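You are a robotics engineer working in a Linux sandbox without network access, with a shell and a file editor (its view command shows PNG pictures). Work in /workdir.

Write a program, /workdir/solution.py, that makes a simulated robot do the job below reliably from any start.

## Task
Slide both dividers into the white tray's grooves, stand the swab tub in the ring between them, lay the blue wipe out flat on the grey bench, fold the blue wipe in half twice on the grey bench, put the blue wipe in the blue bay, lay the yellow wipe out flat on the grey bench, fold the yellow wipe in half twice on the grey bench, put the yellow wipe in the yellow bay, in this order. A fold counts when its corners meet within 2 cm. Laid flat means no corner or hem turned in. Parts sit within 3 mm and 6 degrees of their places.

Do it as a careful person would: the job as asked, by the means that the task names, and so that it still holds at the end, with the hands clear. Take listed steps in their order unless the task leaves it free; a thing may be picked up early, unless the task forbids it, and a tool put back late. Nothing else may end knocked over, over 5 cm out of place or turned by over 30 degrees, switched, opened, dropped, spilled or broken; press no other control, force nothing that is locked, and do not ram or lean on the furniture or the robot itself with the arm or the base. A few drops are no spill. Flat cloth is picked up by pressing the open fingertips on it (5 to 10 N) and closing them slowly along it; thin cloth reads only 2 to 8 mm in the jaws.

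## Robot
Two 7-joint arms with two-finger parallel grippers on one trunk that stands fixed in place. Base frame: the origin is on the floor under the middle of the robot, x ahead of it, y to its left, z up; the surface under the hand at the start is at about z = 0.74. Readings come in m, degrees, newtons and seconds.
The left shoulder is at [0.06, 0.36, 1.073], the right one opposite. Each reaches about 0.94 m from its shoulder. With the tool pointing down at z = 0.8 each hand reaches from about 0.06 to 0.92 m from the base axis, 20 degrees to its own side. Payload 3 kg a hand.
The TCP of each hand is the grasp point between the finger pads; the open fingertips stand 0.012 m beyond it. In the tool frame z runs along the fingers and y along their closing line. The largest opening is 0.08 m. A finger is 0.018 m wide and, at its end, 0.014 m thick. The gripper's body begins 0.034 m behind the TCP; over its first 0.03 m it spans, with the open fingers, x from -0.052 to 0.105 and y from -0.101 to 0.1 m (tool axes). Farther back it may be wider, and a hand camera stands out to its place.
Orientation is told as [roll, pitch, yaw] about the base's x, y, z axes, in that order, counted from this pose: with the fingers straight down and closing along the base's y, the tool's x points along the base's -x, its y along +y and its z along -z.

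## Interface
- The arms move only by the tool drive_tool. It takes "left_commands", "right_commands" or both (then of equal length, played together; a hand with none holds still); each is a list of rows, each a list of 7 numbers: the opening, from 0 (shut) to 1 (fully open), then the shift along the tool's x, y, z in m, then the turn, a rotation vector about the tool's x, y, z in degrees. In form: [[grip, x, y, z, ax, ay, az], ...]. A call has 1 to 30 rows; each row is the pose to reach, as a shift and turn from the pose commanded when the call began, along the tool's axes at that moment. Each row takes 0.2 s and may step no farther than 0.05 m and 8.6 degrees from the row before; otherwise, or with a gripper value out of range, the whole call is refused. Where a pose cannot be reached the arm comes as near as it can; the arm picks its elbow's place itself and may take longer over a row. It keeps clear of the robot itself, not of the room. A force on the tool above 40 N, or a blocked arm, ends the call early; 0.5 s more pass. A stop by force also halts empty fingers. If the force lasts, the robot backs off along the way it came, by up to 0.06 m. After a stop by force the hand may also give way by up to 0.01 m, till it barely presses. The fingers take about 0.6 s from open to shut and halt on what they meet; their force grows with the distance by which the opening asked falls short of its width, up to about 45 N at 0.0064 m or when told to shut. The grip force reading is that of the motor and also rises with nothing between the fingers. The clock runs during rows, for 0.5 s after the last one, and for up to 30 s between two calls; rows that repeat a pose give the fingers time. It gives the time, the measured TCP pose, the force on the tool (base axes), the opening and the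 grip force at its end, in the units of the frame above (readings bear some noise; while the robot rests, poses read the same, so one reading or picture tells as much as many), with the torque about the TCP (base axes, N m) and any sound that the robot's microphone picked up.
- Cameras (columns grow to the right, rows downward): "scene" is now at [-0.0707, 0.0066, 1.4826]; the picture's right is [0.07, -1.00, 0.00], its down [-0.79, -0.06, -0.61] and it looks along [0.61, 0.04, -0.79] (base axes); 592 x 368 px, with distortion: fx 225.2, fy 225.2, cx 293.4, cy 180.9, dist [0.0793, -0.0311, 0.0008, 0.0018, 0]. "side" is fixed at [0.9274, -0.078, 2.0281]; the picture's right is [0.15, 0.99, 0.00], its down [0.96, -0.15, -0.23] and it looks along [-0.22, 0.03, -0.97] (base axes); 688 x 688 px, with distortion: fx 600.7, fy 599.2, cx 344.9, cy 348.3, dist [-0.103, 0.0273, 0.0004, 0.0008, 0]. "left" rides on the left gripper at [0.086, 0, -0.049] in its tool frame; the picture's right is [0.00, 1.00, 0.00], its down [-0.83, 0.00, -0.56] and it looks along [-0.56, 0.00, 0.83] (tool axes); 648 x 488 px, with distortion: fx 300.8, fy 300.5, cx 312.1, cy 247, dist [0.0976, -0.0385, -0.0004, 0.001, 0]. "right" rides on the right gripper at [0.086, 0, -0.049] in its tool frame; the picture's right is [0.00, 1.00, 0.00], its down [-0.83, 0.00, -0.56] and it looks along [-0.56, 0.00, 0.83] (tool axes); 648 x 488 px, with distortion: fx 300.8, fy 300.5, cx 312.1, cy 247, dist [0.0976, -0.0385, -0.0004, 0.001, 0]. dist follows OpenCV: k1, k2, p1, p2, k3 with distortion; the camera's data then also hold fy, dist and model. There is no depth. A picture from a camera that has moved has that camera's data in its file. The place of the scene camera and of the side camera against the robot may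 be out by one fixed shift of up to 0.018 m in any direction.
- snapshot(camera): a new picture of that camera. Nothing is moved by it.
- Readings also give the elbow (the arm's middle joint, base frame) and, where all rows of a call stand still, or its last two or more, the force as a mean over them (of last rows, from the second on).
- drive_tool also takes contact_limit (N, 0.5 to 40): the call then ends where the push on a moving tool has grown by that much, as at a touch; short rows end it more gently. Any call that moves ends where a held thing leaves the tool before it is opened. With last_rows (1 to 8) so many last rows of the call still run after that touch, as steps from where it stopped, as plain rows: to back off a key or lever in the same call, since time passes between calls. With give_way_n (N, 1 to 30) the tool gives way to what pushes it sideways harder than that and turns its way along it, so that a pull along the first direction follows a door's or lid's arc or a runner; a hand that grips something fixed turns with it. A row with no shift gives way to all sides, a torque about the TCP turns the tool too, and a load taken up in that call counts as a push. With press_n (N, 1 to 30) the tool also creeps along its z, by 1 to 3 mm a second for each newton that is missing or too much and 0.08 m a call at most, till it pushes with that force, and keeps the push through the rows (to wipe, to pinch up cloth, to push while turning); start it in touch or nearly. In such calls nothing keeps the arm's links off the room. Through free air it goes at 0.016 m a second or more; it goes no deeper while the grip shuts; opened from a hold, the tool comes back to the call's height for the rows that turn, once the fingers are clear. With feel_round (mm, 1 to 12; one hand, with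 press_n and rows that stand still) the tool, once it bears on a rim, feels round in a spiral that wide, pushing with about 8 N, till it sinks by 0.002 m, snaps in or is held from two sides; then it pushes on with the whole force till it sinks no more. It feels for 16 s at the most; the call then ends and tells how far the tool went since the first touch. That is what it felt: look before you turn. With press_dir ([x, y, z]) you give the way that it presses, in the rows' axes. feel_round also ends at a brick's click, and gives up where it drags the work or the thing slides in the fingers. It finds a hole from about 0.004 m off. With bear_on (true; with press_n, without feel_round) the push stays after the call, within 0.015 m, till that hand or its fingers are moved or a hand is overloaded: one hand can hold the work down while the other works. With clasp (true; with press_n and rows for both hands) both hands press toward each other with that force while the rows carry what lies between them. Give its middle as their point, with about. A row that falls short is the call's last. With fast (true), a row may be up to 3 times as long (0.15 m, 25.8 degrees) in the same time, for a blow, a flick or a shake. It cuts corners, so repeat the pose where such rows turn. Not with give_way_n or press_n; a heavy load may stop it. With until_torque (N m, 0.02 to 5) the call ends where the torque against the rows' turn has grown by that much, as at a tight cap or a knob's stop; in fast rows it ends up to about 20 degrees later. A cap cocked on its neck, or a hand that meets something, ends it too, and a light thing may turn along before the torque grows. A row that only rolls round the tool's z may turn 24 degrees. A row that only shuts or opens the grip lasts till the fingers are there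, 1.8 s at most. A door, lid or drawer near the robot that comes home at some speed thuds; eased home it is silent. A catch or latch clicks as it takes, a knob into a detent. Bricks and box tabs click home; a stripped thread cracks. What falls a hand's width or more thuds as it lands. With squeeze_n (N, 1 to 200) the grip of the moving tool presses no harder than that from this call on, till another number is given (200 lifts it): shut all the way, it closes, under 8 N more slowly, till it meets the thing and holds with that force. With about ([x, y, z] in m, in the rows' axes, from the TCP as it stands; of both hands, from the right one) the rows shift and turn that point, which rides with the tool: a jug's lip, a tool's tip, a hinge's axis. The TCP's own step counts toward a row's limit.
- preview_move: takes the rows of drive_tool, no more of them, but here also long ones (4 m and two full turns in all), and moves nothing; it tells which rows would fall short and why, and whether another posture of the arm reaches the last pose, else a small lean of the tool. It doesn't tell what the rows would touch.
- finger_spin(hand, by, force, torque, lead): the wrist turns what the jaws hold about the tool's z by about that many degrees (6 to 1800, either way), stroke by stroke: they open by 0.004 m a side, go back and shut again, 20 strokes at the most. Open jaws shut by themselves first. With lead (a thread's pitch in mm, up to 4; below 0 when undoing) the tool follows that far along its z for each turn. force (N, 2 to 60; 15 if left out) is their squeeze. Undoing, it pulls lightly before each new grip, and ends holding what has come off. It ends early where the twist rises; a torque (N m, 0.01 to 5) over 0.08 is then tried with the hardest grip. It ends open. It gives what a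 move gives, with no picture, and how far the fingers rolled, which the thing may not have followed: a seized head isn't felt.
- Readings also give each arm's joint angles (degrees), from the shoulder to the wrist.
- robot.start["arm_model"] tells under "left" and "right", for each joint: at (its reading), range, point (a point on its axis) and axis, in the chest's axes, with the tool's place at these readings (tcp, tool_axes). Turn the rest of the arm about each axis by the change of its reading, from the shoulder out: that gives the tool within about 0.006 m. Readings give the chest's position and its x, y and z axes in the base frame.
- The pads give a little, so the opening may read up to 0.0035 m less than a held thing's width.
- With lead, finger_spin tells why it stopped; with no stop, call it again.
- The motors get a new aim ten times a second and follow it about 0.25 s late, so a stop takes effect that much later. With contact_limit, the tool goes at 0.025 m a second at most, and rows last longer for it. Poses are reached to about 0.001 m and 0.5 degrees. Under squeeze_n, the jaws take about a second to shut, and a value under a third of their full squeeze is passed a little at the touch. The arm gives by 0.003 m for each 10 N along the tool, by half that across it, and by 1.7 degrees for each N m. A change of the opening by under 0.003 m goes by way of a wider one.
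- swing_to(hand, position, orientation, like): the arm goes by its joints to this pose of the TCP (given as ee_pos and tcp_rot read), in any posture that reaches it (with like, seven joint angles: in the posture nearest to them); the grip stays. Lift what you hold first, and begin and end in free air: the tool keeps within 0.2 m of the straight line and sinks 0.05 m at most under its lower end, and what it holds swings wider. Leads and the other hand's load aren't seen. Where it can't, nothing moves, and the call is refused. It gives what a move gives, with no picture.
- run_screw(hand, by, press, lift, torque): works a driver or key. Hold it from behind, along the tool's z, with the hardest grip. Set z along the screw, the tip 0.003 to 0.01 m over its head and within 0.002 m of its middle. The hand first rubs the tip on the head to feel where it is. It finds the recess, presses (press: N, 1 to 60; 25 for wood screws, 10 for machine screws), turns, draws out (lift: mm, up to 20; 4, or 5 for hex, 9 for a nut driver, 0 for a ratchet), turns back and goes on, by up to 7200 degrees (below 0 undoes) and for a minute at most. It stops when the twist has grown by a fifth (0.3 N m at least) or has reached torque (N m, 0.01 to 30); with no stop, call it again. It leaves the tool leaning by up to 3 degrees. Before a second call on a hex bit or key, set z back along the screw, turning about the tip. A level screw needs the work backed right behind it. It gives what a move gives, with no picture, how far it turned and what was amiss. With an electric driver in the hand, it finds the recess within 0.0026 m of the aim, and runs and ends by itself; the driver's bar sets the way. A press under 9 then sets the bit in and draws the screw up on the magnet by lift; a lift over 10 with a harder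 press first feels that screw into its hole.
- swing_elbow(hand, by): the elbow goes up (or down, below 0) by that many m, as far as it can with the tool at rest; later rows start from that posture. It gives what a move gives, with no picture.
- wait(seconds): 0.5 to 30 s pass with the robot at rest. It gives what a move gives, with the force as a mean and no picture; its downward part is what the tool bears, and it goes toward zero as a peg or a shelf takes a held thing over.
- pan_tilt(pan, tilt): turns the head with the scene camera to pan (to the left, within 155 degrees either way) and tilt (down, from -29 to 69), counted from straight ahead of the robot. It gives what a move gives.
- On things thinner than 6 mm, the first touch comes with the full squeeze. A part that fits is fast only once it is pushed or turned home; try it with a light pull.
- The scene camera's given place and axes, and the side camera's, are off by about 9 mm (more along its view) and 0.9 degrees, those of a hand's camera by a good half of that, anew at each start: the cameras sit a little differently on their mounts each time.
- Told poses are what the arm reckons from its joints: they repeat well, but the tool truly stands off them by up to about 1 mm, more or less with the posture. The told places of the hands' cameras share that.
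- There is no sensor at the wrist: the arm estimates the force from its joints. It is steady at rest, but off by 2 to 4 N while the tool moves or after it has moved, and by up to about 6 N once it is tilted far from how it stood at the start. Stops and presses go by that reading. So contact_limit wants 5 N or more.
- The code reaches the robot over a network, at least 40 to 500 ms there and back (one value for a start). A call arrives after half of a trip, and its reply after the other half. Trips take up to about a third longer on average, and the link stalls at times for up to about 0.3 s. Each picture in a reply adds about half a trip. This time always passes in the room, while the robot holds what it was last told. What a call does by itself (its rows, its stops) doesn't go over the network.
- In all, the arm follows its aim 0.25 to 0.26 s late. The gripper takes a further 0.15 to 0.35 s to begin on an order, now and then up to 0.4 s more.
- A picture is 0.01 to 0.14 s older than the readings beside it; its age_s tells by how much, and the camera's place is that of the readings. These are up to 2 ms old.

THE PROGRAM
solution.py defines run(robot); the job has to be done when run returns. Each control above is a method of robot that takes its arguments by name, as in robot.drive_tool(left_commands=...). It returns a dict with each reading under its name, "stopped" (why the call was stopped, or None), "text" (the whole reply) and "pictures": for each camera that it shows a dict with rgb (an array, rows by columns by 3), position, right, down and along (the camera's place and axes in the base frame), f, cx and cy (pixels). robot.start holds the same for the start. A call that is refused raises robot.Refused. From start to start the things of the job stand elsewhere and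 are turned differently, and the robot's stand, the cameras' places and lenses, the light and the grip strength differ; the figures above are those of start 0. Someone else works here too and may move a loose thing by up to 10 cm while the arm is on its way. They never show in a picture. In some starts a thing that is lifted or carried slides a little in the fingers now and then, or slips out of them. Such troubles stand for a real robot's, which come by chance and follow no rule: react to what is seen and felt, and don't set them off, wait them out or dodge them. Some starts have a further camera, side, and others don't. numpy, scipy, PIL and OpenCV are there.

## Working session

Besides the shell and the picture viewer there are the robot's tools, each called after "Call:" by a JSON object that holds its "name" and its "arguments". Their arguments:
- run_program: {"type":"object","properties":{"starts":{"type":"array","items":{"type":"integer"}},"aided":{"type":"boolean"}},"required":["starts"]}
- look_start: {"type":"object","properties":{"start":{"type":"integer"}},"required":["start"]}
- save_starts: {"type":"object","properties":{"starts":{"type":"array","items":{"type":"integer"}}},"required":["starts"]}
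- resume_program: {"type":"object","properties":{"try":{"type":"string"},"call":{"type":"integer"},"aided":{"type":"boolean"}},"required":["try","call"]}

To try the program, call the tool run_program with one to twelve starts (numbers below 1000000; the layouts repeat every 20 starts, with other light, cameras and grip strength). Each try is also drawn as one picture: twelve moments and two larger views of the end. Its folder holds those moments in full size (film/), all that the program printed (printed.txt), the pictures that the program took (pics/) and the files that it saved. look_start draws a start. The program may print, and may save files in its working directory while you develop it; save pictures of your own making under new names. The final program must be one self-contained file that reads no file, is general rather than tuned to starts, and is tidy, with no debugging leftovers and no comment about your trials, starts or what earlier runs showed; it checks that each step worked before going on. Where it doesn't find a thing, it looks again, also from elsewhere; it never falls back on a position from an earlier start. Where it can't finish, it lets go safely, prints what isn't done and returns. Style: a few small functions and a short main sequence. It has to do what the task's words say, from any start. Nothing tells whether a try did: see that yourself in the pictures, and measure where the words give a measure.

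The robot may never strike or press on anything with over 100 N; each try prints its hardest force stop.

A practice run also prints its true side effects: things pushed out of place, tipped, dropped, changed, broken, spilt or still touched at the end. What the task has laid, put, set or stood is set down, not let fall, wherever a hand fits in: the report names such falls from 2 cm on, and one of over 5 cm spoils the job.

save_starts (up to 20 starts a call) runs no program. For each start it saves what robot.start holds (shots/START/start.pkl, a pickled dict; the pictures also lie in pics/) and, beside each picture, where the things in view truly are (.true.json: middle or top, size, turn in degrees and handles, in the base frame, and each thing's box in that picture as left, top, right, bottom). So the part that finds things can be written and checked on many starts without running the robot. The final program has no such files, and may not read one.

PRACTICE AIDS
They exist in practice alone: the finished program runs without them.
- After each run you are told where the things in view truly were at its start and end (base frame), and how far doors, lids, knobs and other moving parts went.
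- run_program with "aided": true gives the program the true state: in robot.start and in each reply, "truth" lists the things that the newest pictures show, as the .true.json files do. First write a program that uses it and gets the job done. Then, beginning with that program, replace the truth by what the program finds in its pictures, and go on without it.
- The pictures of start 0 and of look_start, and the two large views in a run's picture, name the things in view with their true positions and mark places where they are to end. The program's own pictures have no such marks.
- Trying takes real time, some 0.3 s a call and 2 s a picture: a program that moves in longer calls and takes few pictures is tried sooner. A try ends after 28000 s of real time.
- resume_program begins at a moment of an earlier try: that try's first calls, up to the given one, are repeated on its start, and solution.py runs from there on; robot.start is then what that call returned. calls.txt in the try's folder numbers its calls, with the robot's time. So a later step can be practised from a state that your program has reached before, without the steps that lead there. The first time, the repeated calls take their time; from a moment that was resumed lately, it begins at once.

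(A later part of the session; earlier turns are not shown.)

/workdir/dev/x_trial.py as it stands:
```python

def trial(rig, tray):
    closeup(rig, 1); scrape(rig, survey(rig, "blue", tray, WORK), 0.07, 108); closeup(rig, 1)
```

```bash
cd /workdir && ls && ls dev src && cat mk.sh tr.sh && cat src/a_core.py
```

```text
__pycache__
dev
flat.sh
mk.sh
pics
runs
seen.sh
sh.sh
shots
solution.py
src
src_v1
src_v2
start0
tr.sh
v
dev:
an.py
base.py
cal0.pkl
cal0.py
cal1.pkl
cal13.pkl
cal2.pkl
corn.py
crum.py
e1.py
e2.py
f1.py
f2.py
feat.py
harness.py
off.py
pics.py
res.py
sheet.py
show.py
t1.py
t2.py
t3.py
t4.py
vis0.py
x_air.py
x_b1.py
x_cl1.py
x_cl2.py
x_cl3.py
x_cl4.py
x_cl5.py
x_cl6.py
x_cl7.py
x_cl8.py
x_common.py
x_cyc.py
x_drag.py
x_f2.py
x_fix.py
x_mid.py
x_one.py
x_parts.py
x_r.py
x_scr.py
x_sd.py
x_slide.py
x_tr.py
x_trial.py

src:
a_core.py
b_parts.py
c_see.py
d_cloth.py
#!/bin/bash
cd /workdir; cat src/[a-y]_*.py dev/harness.py $(for f in "$@"; do echo dev/$f; done) > solution.py; python3 -m py_compile solution.py; date
#!/bin/bash
cd /workdir; printf "\ndef trial(rig, tray):\n    $1\n" > dev/x_trial.py; ./mk.sh x_fix.py x_b1.py x_r.py x_trial.py
"""Stocks a cleaning-kit tray: two dividers, a swab tub and two folded wipes."""
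from collections import namedtuple
from itertools import combinations, permutations, product

import cv2
import numpy as np
from scipy.ndimage import gaussian_filter1d, minimum_filter1d
from scipy.optimize import least_squares
from scipy.spatial import ConvexHull
from scipy.spatial.transform import Rotation

HANDS = ("left", "right")
SIDE = {"left": 1, "right": -1}
SHOULDER = {hand: np.array([0.06, 0.36 * SIDE[hand], 1.073]) for hand in HANDS}
UP = np.array([0.0, 0.0, 1.0])
BENCH = 0.74            # height of the bench top
FINGERTIP = 0.012       # fingertips beyond the TCP
OPEN = 0.08             # largest opening of a hand


class Failed(Exception):
    """A step that could not be done."""


# ---------------------------------------------------------------- geometry

def unit(v):
    return np.asarray(v, float) / (np.linalg.norm(v, axis=-1, keepdims=True) + 1e-12)


def gap(a, b):
    return np.linalg.norm(np.asarray(a)[..., :2] - np.asarray(b)[..., :2], axis=-1)


def heading(v):
    return np.degrees(np.arctan2(v[1], v[0]))


def way(angle):
    return np.array([np.cos(np.radians(angle)), np.sin(np.radians(angle)), 0.0])


def wrap(angle, period=360):
    return (angle + period / 2) % period - period / 2


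def at_height(p, z):
    return np.array([p[0], p[1], z], float)


def frame(position, yaw=0.0, pitch=0.0, roll=0.0):
    pose = np.eye(4)
    pose[:3, :3] = Rotation.from_euler("xyz", [roll, pitch, yaw], degrees=True).as_matrix()
    pose[:3, 3] = position
    return pose


FINGERS_DOWN = np.diag([-1.0, 1.0, -1.0, 1.0])


def tool(position, yaw=0.0, pitch=0.0, roll=0.0):
    """A pose of the TCP; with no angles its fingers point down and close along y."""
    return frame(position, yaw, pitch, roll) @ FINGERS_DOWN


def shifted(pose, by):
    return frame(by) @ pose


def nudged(pose, by):
    """The pose shifted and turned (rotation vector) in its own axes."""
    change = frame(by[:3])
    change[:3, :3] = Rotation.from_rotvec(by[3:]).as_matrix()
    return pose @ change


def placed(pose, points):
    return np.asarray(points, float) @ pose[:3, :3].T + pose[:3, 3]


def box(xs, ys, zs):
    return np.array(list(product(xs, ys, zs)), float)


def disc(radius, z=0.0, count=32):
    turn = np.linspace(0, 2 * np.pi, count, endpoint=False)
    return np.c_[radius * np.cos(turn), radius * np.sin(turn), np.full(count, z)]


# ---------------------------------------------------------------- pictures

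CONTRAST = {"blue": (-1, 0, 1), "yellow": (0.5, 0.5, -1), "red": (1, -1, 0), "green": (-0.5, 1, -0.5)}


class View:
    """A picture with its camera; fix is the error of the camera's told pose."""

    def __init__(self, picture, fix):
        self.lens = np.array([[picture["f"], 0, picture["cx"]],
                              [0, picture.get("fy", picture["f"]), picture["cy"]], [0, 0, 1.0]])
        self.dist = np.asarray(picture.get("dist", np.zeros(5)), float)
        self.told = frame(picture["position"])
        axes = np.array([picture["right"], picture["down"], picture["along"]], float).T
        self.told[:3, :3] = Rotation.from_matrix(axes).as_matrix()
        self.pose = nudged(self.told, fix)
        rgb = np.asarray(picture["rgb"], np.float32) + 8
        ratios = (rgb / rgb[..., 1:2])[::4, ::4].reshape(-1, 3)
        greys = ratios[np.ptp(ratios, axis=1) < 0.25]
        self.rgb = rgb / np.median(greys if len(greys) else ratios, axis=0)

    def rays(self, pixels):
        flat = cv2.undistortPointsIter(np.asarray(pixels, float).reshape(-1, 1, 2), self.lens,
                                       self.dist, None, None, (3, 30, 1e-6))[:, 0]
        return np.c_[flat, np.ones(len(flat))]

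    def on_plane(self, pixels, z):
        eye, ways = self.pose[:3, 3], self.rays(pixels) @ self.pose[:3, :3].T
        return eye + ways * ((z - eye[2]) / np.minimum(ways[:, 2:], -0.05))

    def pixels(self, points):
        seen = placed(np.linalg.inv(self.pose), points)
        x, y = np.moveaxis(seen[..., :2] / np.maximum(seen[..., 2:], 1e-3), -1, 0)
        k1, k2, p1, p2, k3 = self.dist
        r = np.minimum(x * x + y * y, 2.5)
        bend = 1 + r * (k1 + r * (k2 + r * k3))
        bent = np.stack([x * bend + 2 * p1 * x * y + p2 * (r + 2 * x * x),
                         y * bend + 2 * p2 * x * y + p1 * (r + 2 * y * y)], -1)
        return bent * np.diag(self.lens)[:2] + self.lens[:2, 2]

    def mask(self, colour):
        light = np.log(cv2.GaussianBlur(self.rgb, (0, 0), 0.8))
        red, blue = light[..., 0] - light[..., 1], light[..., 2] - light[..., 1]
        return {"blue": (blue - red > 0.18) & (blue > 0.02) & (red < -0.04),
                "yellow": (blue < -0.2) & (red > -0.04) & (red < -blue),
                "red": red - np.abs(blue) > 0.22,
                "green": (red < -0.22) & (blue < -0.1)}[colour]

    def cover(self, colour):
        """How much of each pixel the colour fills, from 0 to 1."""
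        tint = cv2.GaussianBlur(self.rgb @ np.float32(CONTRAST[colour]) / self.rgb.sum(2), (0, 0), 0.8)
        mask = self.mask(colour)
        full = np.median(tint[mask]) if mask.any() else 1.0
        return np.float32(np.clip(tint / full, 0, 1) * cv2.dilate(np.uint8(mask), np.ones((3, 3))))

    def blobs(self, colour, least=12):
        """The connected patches of a colour as masks, the largest first."""
        _, labels, stats, _ = cv2.connectedComponentsWithStats(self.mask(colour).astype(np.uint8))
        order = 1 + np.argsort(-stats[1:, cv2.CC_STAT_AREA])
        return [labels == k for k in order[:12] if stats[k, cv2.CC_STAT_AREA] >= least]

    def middle(self, blob, z):
        return self.on_plane(np.argwhere(blob).mean(0)[::-1], z)[0]

    def area(self, blob, z):
        return cv2.contourArea(np.float32(self.on_plane(outline(blob), z)[:, :2]))

    def edge(self, blob, colour):
        """Rays through the outline of a patch, to a fraction of a pixel."""
        rim = outline(blob)
        along = unit(np.roll(rim, -3, 0) - np.roll(rim, 3, 0))
        outward = np.c_[-along[:, 1], along[:, 0]]
        probes = (rim[:, None] + np.linspace(-3, 3, 25)[:, None] * outward[:, None]).astype(np.float32)
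        profile = cv2.remap(self.rgb @ np.float32(CONTRAST[colour]), probes, None, cv2.INTER_LINEAR)
        profile -= profile[:, -3:].mean(1, keepdims=True)
        step = np.maximum(profile[:, :3].mean(1), 1e-3)
        offset = np.clip(profile / step[:, None], 0, 1).sum(1) / 4 - 3.125
        keep = (rim > 4).all(1) & (rim < np.array(blob.shape[::-1]) - 5).all(1) & (step > np.median(step) / 2)
        return self.rays(rim + offset[:, None] * outward)[keep][::2]


def outline(mask):
    contours = cv2.findContours(mask.astype(np.uint8), cv2.RETR_EXTERNAL, cv2.CHAIN_APPROX_NONE)[0]
    return max(contours, key=cv2.contourArea)[:, 0].astype(float)


def misfit(camera, rays, solids):
    """By how many pixels each ray passes outside the silhouette of convex solids."""
    gaps = []
    for solid in solids:
        seen = placed(np.linalg.inv(camera), solid)
        sides = ConvexHull(seen[:, :2] / np.maximum(seen[:, 2:], 0.01), qhull_options="QJ").equations
        gaps.append((rays @ sides.T).max(1))
    return 300 * np.min(gaps, axis=0)


def solve(residuals, spread):
    """Robust fit of parameters expected within spread of zero; gives them and the share that fits."""
    spread = np.asarray(spread, float)
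    x = np.ones(len(spread))
    for scale in (8.0, 2.0, 0.7):
        x = least_squares(lambda x: np.r_[residuals((x - 1) * spread), x - 1], x, loss="cauchy",
                          f_scale=scale, diff_step=1e-4, max_nfev=15, ftol=1e-4).x
    return (x - 1) * spread, np.mean(np.abs(residuals((x - 1) * spread)) < 1.5)


# ---------------------------------------------------------------- the robot

class Rig:
    """The robot, moved by poses in the base frame."""

    def __init__(self, robot):
        self.robot = robot
        self.state = robot.start
        self.fix = {camera: np.zeros(6) for camera in HANDS + ("scene",)}
        self.opening = {hand: min(self.width(hand), OPEN) for hand in HANDS}

    def pose(self, hand):
        roll, pitch, yaw = self.state[hand + "_tcp_rot"]
        return tool(self.state[hand + "_ee_pos"], yaw, pitch, roll)

    def place(self, hand):
        return self.pose(hand)[:3, 3]

    def width(self, hand):
        return self.state[hand + "_gripper_width"]

    def force(self, hand):
        return np.array(self.state[hand + "_force"])

    def look(self, camera):
        return View(self.robot.snapshot(camera=camera)["pictures"][camera], self.fix[camera])

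    def follow(self, *stations, step=0.04, **options):
        """Leads the hands through stations, each a pose for every hand; gives why it stopped early, if it did."""
        marks = {hand: np.array([coordinates(hand, pose) for pose in [self.pose(hand), *(s[hand] for s in stations)]])
                 for hand in stations[0]}
        legs = np.abs(np.diff(list(marks.values()), axis=1))
        counts = np.maximum(np.linalg.norm(legs[..., :3], axis=2) / step, legs[..., 3:].sum(2) / 8.4)
        ends = np.r_[0, np.cumsum(np.maximum(1, np.ceil(counts.max(0))))]
        rows = {hand: [tool(c[:3], *c[3:]) for c in
                       np.transpose([np.interp(np.arange(ends[-1] + 1), ends, m) for m in marks[hand].T])]
                for hand in marks}
        for first in range(0, int(ends[-1]), 30):
            commands = {hand + "_commands": [row(self.opening[hand], poses[first], pose)
                                             for pose in poses[first + 1:first + 31]]
                        for hand, poses in rows.items()}
            self.state = self.robot.drive_tool(**commands, **options)
            if self.state["stopped"]:
                break
        return self.state["stopped"]

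    def move(self, hand, *poses, **options):
        return self.follow(*({hand: pose} for pose in poses), **options)

    def grip(self, hands, opening, rows=1, **options):
        """Brings the fingers of the hands to an opening, over so many rows."""
        commands = {}
        for hand in hands:
            widths = np.linspace(self.opening[hand], opening, rows + 1)[1:]
            commands[hand + "_commands"] = [row(width, np.eye(4), np.eye(4)) for width in widths]
            self.opening[hand] = opening
        self.state = self.robot.drive_tool(**commands, **options)

    def travel(self, hand, pose, clear=0.15):
        """Goes to a pose by way of a height that is clear of the things on the bench."""
        ends = [self.pose(hand), pose]
        over = [shifted(end, UP * max(0.0, BENCH + clear - end[2, 3])) for end in ends]
        stopped = self.move(hand, *over, pose)
        return not stopped and np.linalg.norm(self.place(hand) - pose[:3, 3]) < 0.006


def coordinates(hand, pose):
    """Position, yaw, pitch and roll of a tool pose, the yaw within the wrist's range."""
    roll, pitch, yaw = Rotation.from_matrix((pose @ FINGERS_DOWN)[:3, :3]).as_euler("xyz", degrees=True)
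    middle = -55 * SIDE[hand]
    return np.r_[pose[:3, 3], middle + wrap(yaw - middle), pitch, roll]


def row(opening, start, pose):
    change = np.linalg.inv(start) @ pose
    turn = Rotation.from_matrix(change[:3, :3]).as_rotvec(degrees=True)
    return np.r_[np.clip(opening / OPEN, 0, 1), change[:3, 3], turn].tolist()


def viewpoint(target, distance, yaw, pitch):
    """The tool pose whose camera looks at the target from that far."""
    pose = tool(target, yaw, pitch)
    return pose @ frame(-np.array([0.086, 0, -0.049]) - distance * np.array([-0.563, 0, 0.826]))


def stretch(hand, pose):
    """Distance from the shoulder to the wrist; the arm is straight at 0.72."""
    axis = pose[:3, 2]
    arm = pose[:3, 3] - 0.207 * axis - SHOULDER[hand]
    return np.linalg.norm(arm - 0.088 * unit(arm - (arm @ axis) * axis))


def reaching(hand, position, yaw, rise=0.1):
    """The most upright tool pose at a position from which the hand can still rise."""
    for lean in range(0, 55, 5):
        pose = tool(position, yaw, -lean)
        if max(stretch(hand, pose), stretch(hand, shifted(pose, rise * UP))) < 0.69 + lean / 2000:
            break
    return pose


def overlook(hand, target, distance):
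    """The steepest pose in reach that shows the target in the part of the picture that the fingers leave free."""
    for pitch in np.arange(np.interp(gap(target, SHOULDER[hand]), (0.36, 0.48), (40, 20)), -35, -5):
        pose = tool(target, heading(target - SHOULDER[hand]), pitch)
        pose = pose @ frame(-np.array([0.086, 0, -0.049]) - distance * np.array([-0.375, 0, 0.927]))
        if stretch(hand, pose) < 0.68:
            break
    return pose
```

```bash
cd /workdir && cat src/d_cloth.py && cat dev/x_b1.py
```

```text
# ---------------------------------------------------------------- handling a wipe

TOUCH = BENCH + FINGERTIP + 0.002       # height of the TCP with the fingertips on a wipe
WORK = np.array([0.40, 0.01, BENCH])    # where both arms work freely side by side
EDGE = 0.225                            # of the bench, toward the robot
GIVE = 0.0003                           # of an arm along its tool, for each newton
ASIDE = {"left": tool((0.52, 0.33, 0.85), -30), "right": tool((0.46, -0.36, 0.82), 10)}


def raised(poses, height):
    """The poses with the fingertips that high over a wipe."""
    return {hand: shifted(pose, (TOUCH + height - pose[2, 3]) * UP) for hand, pose in poses.items()}


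def abreast(middle, half, facing, height=0.0, lean=0.0, toe=(90, 90)):
    """Both hands back to back, each half from the middle and turned in by its toe."""
    pair = frame(at_height(middle, TOUCH + height), facing)
    return {hand: pair @ tool([0, SIDE[hand] * half, 0], -SIDE[hand] * turn, -lean) for hand, turn in zip(HANDS, toe)}


def carry(rig, *stations, step=0.025):
    """Follows the stations, and goes on where a jolt or a slip stops the move."""
    for _ in range(4):
        start = {hand: rig.pose(hand) for hand in stations[0]}
        if not rig.follow(*stations, step=step):
            return
        hand = next(iter(start))
        places = np.array([station[hand][:3, 3] for station in (start, *stations)])
        off = np.linalg.norm(places - rig.place(hand), axis=1)
        stations = stations[np.argmin(off[:-1] + off[1:] - np.linalg.norm(np.diff(places, axis=0), axis=1)):]
    raise Failed("an arm is blocked")


def approach(rig, poses, opening, height=0.055):
    """Brings the hands over the poses, keeping low where they come near the trunk."""
    rig.opening.update(dict.fromkeys(poses, opening))
    over = raised(poses, height)
    halfway = {}
    for hand, pose in over.items():
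        start, end = coordinates(hand, rig.pose(hand)), coordinates(hand, pose)
        middle = (start + end) / 2
        halfway[hand] = tool(middle[:3] - abs(start[2] - end[2]) / 4 * UP, *middle[3:])
    rig.follow(halfway, over)
    return all(gap(rig.place(hand), pose[:3, 3]) < 0.006 for hand, pose in over.items())


def press(rig, poses, force):
    """Sets the fingertips on the wipe with about that force, told by how far the arms give."""
    rig.follow(raised(poses, 0.018))
    aim = raised(poses, -0.0015)
    if rig.follow(aim, step=0.005):
        aim = {hand: rig.pose(hand) for hand in poses}
    bear_down(rig, {hand: force - (rig.place(hand)[2] - aim[hand][2, 3]) / GIVE for hand in poses})


def bear_down(rig, forces):
    rig.follow({hand: shifted(rig.pose(hand), -GIVE * force * UP) for hand, force in forces.items()})


def lift_off(rig, hands, height=0.05):
    carry(rig, raised({hand: rig.pose(hand) for hand in hands}, height))


def survey(rig, colour, tray, place):
    """Looks down on the wipe with the left hand's camera, the right hand aside."""
    if gap(rig.place("right"), ASIDE["right"][:3, 3]) > 0.02:
        approach(rig, {"right": ASIDE["right"]}, rig.opening["right"], 0.066)
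    elsewhere = [(0.62, 0.25), (0.45, 0.05), (0.72, 0.05), (0.5, 0.4)]
    for attempt in range(7):
        pose = overlook("left", at_height(place, BENCH), 0.41 if place[0] < 0.55 else 0.32)
        approach(rig, {"left": pose}, OPEN, pose[2, 3] - TOUCH)
        try:
            shape = Shape([rig.look("left")], colour, at_height(place, BENCH), lambda points: in_tray(tray, points) | (points[..., 0] < 0.225))
        except Failed:
            if not elsewhere:
                raise
            place = elsewhere.pop(0)
            continue
        if shape.real.all() or gap(shape.middle, place) < 0.02:
            break
        place = shape.middle
    mark("survey", shape)  # DEV
    return shape


def sides_of(quad):
    return gap(quad, np.roll(quad, -1, 0))


def lies_flat(shape):
    quad = shape.quad()
    strays = [abs(cv2.pointPolygonTest(np.float32(quad[:, :2]), tuple(point[:2]), True)) for point in shape.rim[::3]]
    blunt = gap(quad[:, None], shape.rim).min(1)
    if shape.share > 0.85: mark("    flat?", round(shape.share, 3), mm(sides_of(quad)), mm(gap(quad[:2], quad[2:])), mm(max(strays)), mm(blunt))  # DEV
    return shape.share > 0.93 and sides_of(quad).min() > WIPE - 0.016 and max(strays) < 0.008 and blunt.max() < 0.008


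def midlines(quad):
    """The two lines that join the middles of opposite sides: across from right to left, and along from near to far."""
    middles = (quad + np.roll(quad, -1, 0)) / 2
    across, along = sorted((middles[::2], middles[1::2]), key=lambda line: abs(unit(line[0] - line[1])[0]))
    return across[across[:, 1].argsort()], along[along[:, 0].argsort()]


def drag(rig, grab, yaw, opening, *path, hand="left"):
    """Presses the fingertips on the wipe and slides it along a path of places, each with a turn."""
    poses = {hand: tool(grab, yaw)}
    approach(rig, poses, opening, 0.07)
    press(rig, poses, 5)
    z = rig.place(hand)[2]
    carry(rig, *({hand: tool(at_height(goal, z), yaw + turn)} for goal, turn in path), step=0.02)
    lift_off(rig, poses, 0.07)


def slide(rig, grab, goal, turn, hand="left"):
    """Shifts and turns the wipe as a whole."""
    yaw = (heading(grab - SHOULDER[hand]) + heading(goal - SHOULDER[hand]) - turn) / 2
    drag(rig, grab, yaw, OPEN, (goal, turn), hand=hand)
    mark("slide", round(turn), round(gap(grab, goal), 2))  # DEV


def fetch(rig, shape):
    """Slides the wipe to the work place, first toward the robot and so clear of the other wipe."""
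    grab = shape.inside(shape.middle + 0.3 * way(-120), 0.018)
    yaw = heading(grab + WORK - 2 * SHOULDER["left"])
    drag(rig, grab, yaw, 0.015, ((0.46, max(grab[1], 0.03)), 0), (WORK - [0.06, 0.08, 0], 0))
    mark("fetch")  # DEV


def scrape(rig, shape, outward, behind):
    """Slides one side of the wipe over the bench's edge and back, which hangs and scrapes its folds out."""
    grab = shape.inside(shape.middle - behind * way(outward), 0.04 if shape.share > 0.6 else 0.025)
    turn = wrap(180 - outward)
    path = [(placed(frame(WORK, part), grab - shape.middle), part) for part in np.linspace(0, turn, 4)[1:]]
    y = path[-1][0][1]
    drag(rig, grab, -55 - turn / 2, 0.05 if shape.share > 0.6 else 0.02, *path, ((EDGE + 0.04, y), turn), ((WORK[0] + behind, y), turn))
    mark("scrape", round(outward), behind)  # DEV


def lay_flat(rig, colour, tray, place):
    """Brings the wipe to the work place and spreads it there, square to the robot; gives its shape."""
    share = 0
    for attempt in range(16):
        shape, place = survey(rig, colour, tray, place), WORK
        if gap(shape.middle, WORK) > 0.15:
            fetch(rig, shape)
        elif not lies_flat(shape):
            stalled = abs(shape.share - share) < 0.015
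            if stalled and shape.share < 0.6:
                shake_out(rig, shape.inside(shape.middle + way(90 * attempt + 45), 0.02))
            else:
                scrape(rig, shape, shape.lack() + 90 * stalled, 0.06)
        else:
            quad = shape.quad()
            (right, left), _ = midlines(quad)
            if -8 < heading(left - right) - 90 < 15 and gap(shape.middle, WORK) < 0.035:
                return shape
            slide(rig, shape.middle, WORK, 94 - heading(left - right))
        share = shape.share
    raise Failed(f"the {colour} wipe could not be laid flat")


def pinch(rig, poses, force, still=(0, 0, 0), smooth=True):
    """Pinches up the wipe under each hand; a finger on the side that still points to stays in its place."""
    press(rig, poses, force)
    for _ in range(4):
        commands = {}
        count = max(2, int(max(rig.width(hand) for hand in poses) / 0.0032))
        for hand, pose in poses.items():
            width, side = rig.width(hand), np.round(pose[:3, 1] @ still)
            commands[hand + "_commands"] = [[width * (1 - k / count) / OPEN, 0.0002 * (k % 2), side * width / 2 * (k - 1) / count, 0, 0, 0, 0]
                                            for k in range(1, count + 1)]
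        if smooth:
            rig.state = rig.robot.drive_tool(**commands)
            rig.opening.update(dict.fromkeys(poses, 0.0))
        else:
            rig.grip(poses, 0.0, 4)
        if not rig.state["stopped"]:
            break
        bear_down(rig, dict.fromkeys(poses, force))
    rig.grip(poses, 0.0)
    return np.array([rig.width(hand) for hand in poses])


def let_go(rig, hands, opening):
    """Opens the fingers along the wipe, which smooths out the pinch."""
    rig.grip(hands, opening, 2)
    if rig.state["stopped"]:
        rig.grip(hands, opening)


def take_up(rig, poses, opening, least, inward=np.zeros(3), force=8, smooth=True):
    """Pinches the wipe and lifts it a little; lets go again unless each hold reads at least so thick."""
    approach(rig, poses, opening)
    widths = pinch(rig, poses, force, inward, smooth)
    lifted = raised({hand: shifted(pose, (opening / 2 + 0.012) * inward) for hand, pose in poses.items()}, 0.04)
    rec("shut", widths=widths, look=list(poses))  # DEV
    if widths.min() > least:
        carry(rig, lifted, step=0.012)
        if min(rig.width(hand) for hand in poses) > least:
            return True
        carry(rig, raised(poses, 0), step=0.012)
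    mark("missed", widths)  # DEV
    let_go(rig, poses, opening)
    lift_off(rig, poses)
    return False


def tilted(pose, toward, angle):
    """The pose with the fingers swung by an angle toward a level direction."""
    return nudged(pose, np.r_[0, 0, 0, np.radians(angle) * np.cross(toward, UP) @ pose[:3, :3]])


def lay_down(rig, poses, length, back=way(0), tilt=0, end=0.006, iron=0.003):
    """Trails the wipe, which hangs that long, onto the bench and lets go at the poses."""
    def station(behind, height, angle=tilt):
        return raised({hand: shifted(tilted(pose, back, angle), behind * back) for hand, pose in poses.items()}, height)

    carry(rig, raised({hand: rig.pose(hand) for hand in poses}, 0.1), station(0.17, length + 0.05, 0))
    rec("held", widths=np.array([rig.width(hand) for hand in poses]))  # DEV
    if tilt:
        carry(rig, station(0.17, length + 0.035, 1.4 * tilt))
        rec("tilted")  # DEV
    path = ((0.17, length + 0.02, 1.4 * tilt), (0.11, length - 0.012, 1.4 * tilt), (0.06, 0.05, 1.4 * tilt), (0, end))
    carry(rig, *(station(*point) for point in path), step=0.018)
    let_go(rig, poses, 0.035)
    rec("open")  # DEV
    carry(rig, station(0, iron), station(-0.04, iron), station(-0.04, iron + 0.02, 0), station(-0.02, 0.06, 0), step=0.01)


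def shake_out(rig, grab):
    """Lifts the wipe by its top layer, so that its folds fall open, and trails it down again."""
    poses = {"left": tool(grab, -45)}
    if take_up(rig, poses, 0.03, 0.001):
        path = ((0.5, 0.14), (0.56, 0.3), (0.52, 0.22), (0.42, 0.1), (0.33, 0.03), (0.3, 0.006))
        carry(rig, *({"left": tool((x, WORK[1], TOUCH + height), -90)} for x, height in path))
        let_go(rig, poses, 0.04)
        lift_off(rig, poses, 0.06)
    mark("shake")  # DEV

def pick(*a):
    return a[RNG.integers(len(a))]

def fold_once(rig, colour, tray, shape):
    p = begin("F1", op=pick(0.028, 0.034), tilt=pick(0, 15))
    (right, left), _ = midlines(shape.quad())
    middle, facing, half = (left + right) / 2, heading(left - right) - 90, gap(left, right) / 2 - 0.022
    middle = middle - 0.0015 * way(0)
    pair_up(rec("pre", shape, mid=middle, facing=facing), middle, facing, 1)
    V["pics"] = 0
    if not take_up(rig, abreast(middle, half, facing), p["op"], 0.0015):
        return None
    lay_down(rig, abreast(WORK - [0.04, 0, 0], half, 0), 0.1, tilt=p["tilt"], end=0.008 if p["tilt"] else 0.006, iron=0.008 if p["tilt"] else 0.003)
    shape = survey(rig, colour, tray, WORK)
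    C = rec("post", shape)
    return shape if V["pairs"] and max(np.linalg.norm(C[i] - C[j]) for i, j in V["pairs"]) < 0.016 else None

def done(rig, colour, tray, limit):
    shape = survey(rig, colour, tray, WORK)
    return shape if worst(rec("post", shape)) < limit else None

def fold_again(rig, colour, tray, shape):
    p = begin("F2", op=pick(0.066, 0.074), force=pick(6, 10), end=pick(0.016, 0.03))
    for _ in range(3):
        across, along = sorted(midlines(shape.quad()), key=lambda line: gap(*line))
        right, left = across[across[:, 1].argsort()]
        middle, facing = (left + right) / 2, heading(left - right) - 90
        if -8 < facing < 15 and gap(middle, WORK) < 0.04:
            break
        slide(rig, middle, WORK, 4 - facing if abs(facing) < 60 else wrap(4 - facing + 90, 180) - 90)
        shape = survey(rig, colour, tray, WORK)
    half = max(gap(left, right) / 2 - 0.017, 0.046)
    middle = middle - 0.001 * way(0)
    pair_up(rec("pre", shape, mid=middle, facing=facing), middle, facing, 2)
    approach(rig, abreast(middle, half + 0.04, facing, lean=9), p["op"])
    V["pics"] = 1
    ok = take_up(rig, abreast(middle, half, facing, lean=9), p["op"], 0.0027, force=p["force"])
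    if ok:
        lay_down(rig, abreast(WORK - [0.03, 0, 0], half, 0, lean=9), 0.09, tilt=25, end=p["end"], iron=p["end"])
    carry(rig, abreast(WORK, half + 0.05, 0, 0.06, 9))
    return done(rig, colour, tray, 0.04) if ok else None

def open_first(shape):
    C = rec("pre", shape)
    quad = shape.quad()
    return np.roll(quad, -gap(quad, np.median(C, 0)).argmin(), 0)

def edge_of(quad, side):
    a, b = quad[list({"far": (0, 1), "hem": (0, 3), "spine": (3, 2), "double": (1, 2)}[side])]
    inward = np.cross(UP, unit(a - b)); inward *= np.sign(inward @ (quad.mean(0) - a))
    return (a + b) / 2, unit(a - b), inward

def dab(rig, colour, tray, shape, depth=0.006, run=0.02):
    p = begin("dab", depth=depth, run=run)
    mid, along, inward = edge_of(open_first(shape), "spine")
    poses = {"left": tool(mid + depth * inward, -47 + wrap(heading(inward) + 47, 180))}
    behind = {"left": shifted(poses["left"], run * inward)}
    approach(rig, behind, 0.07, 0.045)
    rig.follow(raised(behind, 0.022))
    rig.follow(raised(poses, 0.003), raised(poses, 0.0), step=0.005)
    rec("shut", widths=rig.force("left") / 1000, look=["left"])
    lift_off(rig, poses)
    return done(rig, colour, tray, 0.04)

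def comb(rig, colour, tray, shape, side):
    p = begin("comb", side=side)
    mid, along, inward = edge_of(open_first(shape), side)
    turn = wrap(180 - heading(inward))
    if not -100 < turn < 30:
        slide(rig, shape.middle, WORK, wrap(turn + 45))
        shape = survey(rig, colour, tray, WORK)
        mid, along, inward = edge_of(open_first(shape), side)
        turn = wrap(180 - heading(inward))
    approach(rig, {"left": ASIDE["left"]}, OPEN, 0.1)
    drag(rig, mid + 0.014 * inward, -turn, 0.07, ((0.38, 0.01), turn), ((EDGE + 0.035, 0.01), turn), ((0.45, 0.01), turn), hand="right")
    return done(rig, colour, tray, 0.04)

def hop(rig, colour, tray, shape):
    side = pick("spine", "double", "corner", "corner")
    p = begin("hop", side=side, depth=pick(0.018, 0.026))
    quad = open_first(shape)
    approach(rig, {"left": ASIDE["left"]}, OPEN, 0.1)
    if side == "corner":
        inward = unit(quad[0] - quad[2])
        yaw = 47 + wrap(heading(inward) - 47, 180)
        poses, opening, final = {"right": tool(quad[2] + p["depth"] * inward, yaw)}, OPEN, 0
    else:
        mid, along, inward = edge_of(quad, side)
        yaw = 47 + wrap(heading(inward) + 90 - 47, 180)
        opening, final = p["depth"] + 0.02, 90
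        poses = {"right": tilted(tool(mid + (p["depth"] - opening / 2) * inward, yaw), inward, 6)}
    back = way(heading(inward) + final - yaw)
    approach(rig, poses, opening)
    widths = pinch(rig, poses, 7)
    rec("shut", widths=widths, look=["right"])
    carry(rig, *(raised({"right": shifted(poses["right"], x * inward)}, h) for x, h in ((0.012, 0.04), (0.07, 0.1))), step=0.015)
    lay_down(rig, {"right": tool([0.37 if back[0] > 0 else 0.51, 0.05, 0], final)}, 0.135 if side == "corner" else 0.105, back, 20, 0.016, 0.016)
    return done(rig, colour, tray, 0.025)

def experiment(rig):
    global RNG
    RNG = np.random.default_rng(int(np.asarray(rig.robot.start["pictures"]["scene"]["rgb"]).sum()) + 1)
    tray = both_calibrated(rig)
    colour = V["colour"] = "yellow"
    place = np.array(true(colour + " wipe")[0]["centre"])
    for V["cycle"] in range(20):
        if rig.state["clock"] > LIMIT - 150: break
        ev("CYCLE")
        begin("flat")
        if V["cycle"]:
            shape = survey(rig, colour, tray, WORK)
            V["pics"] = 0
            shake_out(rig, shape.inside(np.array(cloth()["own_corners"])[V["pairs"][0][0] if V["pairs"] else 0], 0.022))
        shape = lay_flat(rig, colour, tray, place); place = WORK
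        rec("post", shape)
        combs = [lambda *a, s=s: comb(*a, s) for s in pick(("double",), ("spine",), ("double", "spine"))]
        for step in (fold_once, fold_again, dab, *combs, hop, hop):
            shape = step(rig, colour, tray, shape)
            if shape is None or rig.state["clock"] > LIMIT: break
LIMIT = 800
```

```bash
cd /workdir && cat src/b_parts.py
```

```text
# ---------------------------------------------------------------- the tray and its parts

FLOOR = BENCH + 0.004                       # top of the tray's floor
BAY = {"blue": 0.111, "yellow": -0.111}     # middles of the bays, along the tray
GROOVES = (-0.029, 0.029)
LABEL = (box((-0.0527, 0.0527), (-0.0527, 0.0527), (0,))[:, None] + disc(0.007, count=16)).reshape(-1, 3)
DIVIDER = [np.r_[box((-0.0015, 0.0015), (-0.0848, 0.0848), (0.004, 0.039)),
                 box((-0.0015, 0.0015), (-0.081, 0.081), (0.0,))],
           box((-0.006, 0.006), (-0.022, 0.022), (0.039, 0.057))]
LID = [np.r_[disc(0.021, 0.074), disc(0.021, 0.09)]]
ON_BENCH = np.array([0.02, 0.02, 1e-5, 1e-5, 1e-5, 0.3])    # how a standing thing may differ from a guess


def over_bench(point):
    return 0.2 < point[0] < 1.03 and abs(point[1]) < 0.7


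def spot(view, colour, z, least=12):
    """The patches of a colour over the bench, each with its middle."""
    found = [(view.middle(blob, z), blob) for blob in view.blobs(colour, least)]
    return [(middle, blob) for middle, blob in found if over_bench(middle)]


def guess_tray(view):
    """The tray's rough pose: a blue and a yellow label with white floor between them."""
    best, brightest = None, 1.15 * np.median(view.rgb)
    labels = [[middle for middle, blob in spot(view, colour, FLOOR, 40) if 0.007 < view.area(blob, FLOOR) < 0.018]
              for colour in BAY]
    for blue, yellow in product(*labels):
        pose = frame((blue + yellow) / 2, heading(blue - yellow) - 90)
        floor = view.pixels(placed(pose, box((-0.05, -0.04, 0.04, 0.05), (-0.01, 0, 0.01), (0,))))
        light = np.median(cv2.remap(view.rgb, np.float32([floor]), None, cv2.INTER_LINEAR).min(2))
        if abs(gap(blue, yellow) - 2 * BAY["blue"]) < 0.035 and light > brightest:
            best, brightest = pose, light
    return best


def label_edges(view, tray):
    edges = []
    for colour, y in BAY.items():
        near = [blob for middle, blob in spot(view, colour, FLOOR, 400)
                if gap(middle, placed(tray, [0, y, 0])) < 0.065]
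        if near:
            edges.append((view, view.edge(near[0], colour), LABEL + [0, y, 0]))
    return edges


def calibrate(rig, hand, tray, poses, doubt):
    """Fits the hand camera's mounting error and the tray's pose to the labels seen from the poses."""
    edges = []
    for pose in poses:
        rig.travel(hand, pose)
        edges += label_edges(rig.look(hand), tray)
    if len(edges) <= len(poses):
        return None

    def residuals(x):
        return np.concatenate([misfit(nudged(view.told, x[:6]), rays, [placed(nudged(tray, x[6:]), label)])
                               for view, rays, label in edges])

    x, share = solve(residuals, [0.003] * 3 + [0.004] * 3 + [doubt, doubt, 1e-4, 1e-6, 1e-6, 5 * doubt])
    print("calib", hand, np.round(x, 4), share)  # DEV
    if share < 0.7:
        return None
    rig.fix[hand] = x[:6]
    return nudged(tray, x[6:])


def find_tray(rig):
    """Finds the tray and calibrates the right hand's camera on it."""
    for lookout in (None, (0.6, -0.3, BENCH), (0.6, -0.1, BENCH)):
        if lookout:
            rig.travel("right", viewpoint(lookout, 0.45, 0, 15))
        tray = guess_tray(rig.look("right" if lookout else "scene"))
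        if tray is not None:
            poses = [viewpoint(tray[:3, 3], *how) for how in ((0.3, -65, 10), (0.25, 0, 0), (0.3, 65, 10), (0.33, 0, 22))]
            tray = calibrate(rig, "right", tray, poses, 0.02)
        if tray is not None:
            return tray
    raise Failed("the tray was not found")


def fit_things(view, colour, blobs, model, guesses, spread):
    """Refines the poses of like things by the outlines of their patches; gives them and the share that fits."""
    rays = np.concatenate([view.edge(blob, colour) for blob in blobs] + [np.empty((0, 3))])
    if len(rays) < 20:
        return guesses, 0.0

    def poses(x):
        return [nudged(guess, part) for guess, part in zip(guesses, x.reshape(-1, 6))]

    x, share = solve(lambda x: misfit(view.pose, rays, [placed(p, solid) for p in poses(x) for solid in model]),
                     np.tile(spread, len(guesses)))
    print("fit", colour, [np.round(coordinates("right", p @ FINGERS_DOWN), 4).tolist() for p in poses(x)], round(share, 2))  # DEV
    return poses(x), share


def in_tray(tray, point):
    return (np.abs(placed(np.linalg.inv(tray), point)[..., :2]) < (0.09, 0.195)).all(-1)


def divider_in_rest(view, tray, count):
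    """Pose of the nearest of so many dividers that stand in the rest."""
    blobs = [blob for middle, blob in spot(view, "red", BENCH + 0.03, 150) if not in_tray(tray, middle)]
    if not blobs:
        return None
    points = view.on_plane(np.argwhere(np.any(blobs, 0))[::5, ::-1], BENCH + 0.03)
    yaw = wrap(heading(np.linalg.eigh(np.cov(points[:, :2].T))[1][:, 0]), 180)
    rest = frame(at_height(points.mean(0), BENCH + 0.006), yaw)
    guesses = [rest @ frame([0.044 * (k - (count - 1) / 2), 0, 0]) for k in range(count)]
    poses, share = fit_things(view, "red", blobs, DIVIDER, guesses, ON_BENCH)
    return poses[0] if share > 0.4 else None


def standing_tub(view):
    lids = spot(view, "green", BENCH + 0.085, 100)
    if not lids:
        return None
    middle, blob = lids[0]
    (pose,), share = fit_things(view, "green", [blob], LID, [frame(at_height(middle, BENCH))], ON_BENCH * [1, 1, 1, 1, 1, 1e-4])
    return pose if share > 0.3 else None


def holding(rig):
    return 0.035 < rig.width("right") < 0.048


def take(rig, find, grasp_of):
    """Homes in on a part with the right hand and lifts it; gives its pose in the hand, if it is held."""
    rig.opening["right"] = OPEN
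    for _ in range(5):
        part = find(rig.look("right"))
        if part is None:
            return None
        grasp = grasp_of(part)
        hover = grasp @ frame([0, 0, -0.065])
        if np.linalg.norm(hover[:3, 3] - rig.place("right")) < 0.008:
            break
        rig.travel("right", hover, 0.12)
    rig.opening["right"] = 0.066
    if not rig.move("right", hover, grasp, step=0.015):
        rig.grip(["right"], 0.0)
    held = np.linalg.inv(rig.pose("right")) @ part
    rig.move("right", shifted(rig.pose("right"), 0.03 * UP), step=0.01)
    return held if holding(rig) else None


def lower_into(rig, goal, rim, shifts):
    """Lowers the held part past a rim that high to its seat, trying to the sides where it lands on the rim."""
    for shift in shifts:
        over = shifted(goal, shift + (rim + 0.006) * UP)
        rig.move("right", shifted(rig.pose("right"), 0.002 * UP), over, step=0.012)
        if not holding(rig):
            return False
        rig.move("right", shifted(goal, shift - 0.003 * UP), contact_limit=8)
        print("depth short", rig.place("right") - goal[:3, 3])  # DEV
        if rig.place("right")[2] - goal[2, 3] < rim / 2:
            return True
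    return False


def release(rig):
    rig.grip(["right"], 0.06)
    rig.move("right", shifted(rig.pose("right"), 0.07 * UP))


def pushed_home(rig, top):
    """Presses on a part with the shut fingers; tells whether its top is where it belongs."""
    rig.grip(["right"], 0.0)
    rig.travel("right", tool(top + (FINGERTIP + 0.025) * UP, -90), 0.13)
    touched = rig.move("right", tool(top + (FINGERTIP - 0.008) * UP, -90), contact_limit=7)
    error = rig.place("right")[2] - FINGERTIP - top[2]
    print("pushed home", bool(touched), error)  # DEV
    rig.move("right", shifted(rig.pose("right"), 0.06 * UP))
    return touched and abs(error) < 0.003


def insert_divider(rig, tray, groove, count):
    for attempt in range(4):
        rig.opening["right"] = OPEN
        rig.travel("right", viewpoint(placed(tray, [0.17, 0, 0]), 0.36, 25 * (attempt % 2), 0))
        held = take(rig, lambda view: divider_in_rest(view, tray, count),
                    lambda divider: reaching("right", placed(divider, [0, 0, 0.054]), heading(divider[:3, 0])))
        seat = tray @ frame([0, groove, 0], -90)
        if held is None or not rig.travel("right", shifted(seat, 0.075 * UP) @ np.linalg.inv(held), 0.14):
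            continue
        view = rig.look("right")
        (pose,), _ = fit_things(view, "red", view.blobs("red", 1000)[:1], DIVIDER, [rig.pose("right") @ held],
                                [0.002, 0.001, 0.008, 0.03, 0.002, 0.03])
        print("in hand change", np.round(coordinates("right", np.linalg.inv(rig.pose("right") @ held) @ pose @ FINGERS_DOWN), 4))  # DEV
        sunk = (rig.pose("right") @ held)[2, 3] - pose[2, 3]
        shifts = np.outer([0, 1, -1, 2, -2, 3, -3], 0.0016 * seat[:3, 0])
        if not lower_into(rig, shifted(seat, sunk * UP) @ np.linalg.inv(held), 0.041, shifts):
            break
        release(rig)
        if pushed_home(rig, placed(seat, [0, 0, 0.057])):
            return
        break
    raise Failed("a divider could not be slid into its grooves")


def stand_tub(rig, tray):
    for attempt in range(4):
        rig.opening["right"] = OPEN
        lids = spot(rig.look("scene"), "green", BENCH + 0.08, 4)
        rig.travel("right", viewpoint(lids[0][0] if lids else (0.8, -0.05, BENCH), 0.3, 20, -10), 0.18)
        held = take(rig, standing_tub,
                    lambda tub: reaching("right", placed(tub, [0, 0, 0.068]), heading(tub[:3, 3] - SHOULDER["right"])))
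        if held is None:
            continue
        goal = frame(tray[:3, 3], -90 - rig.state["right_tcp_rot"][2]) @ np.linalg.inv(held)
        if not rig.travel("right", shifted(goal, 0.075 * UP), 0.15):
            continue
        rig.look("right")  # DEV
        rig.move("right", shifted(goal, 0.035 * UP), step=0.012)
        rig.move("right", shifted(goal, -0.003 * UP), contact_limit=7)
        print("depth short", rig.place("right") - goal[:3, 3])  # DEV
        release(rig)
        if pushed_home(rig, placed(tray, [0, 0, 0.09])):
            return
    raise Failed("the swab tub could not be stood in its ring")
```

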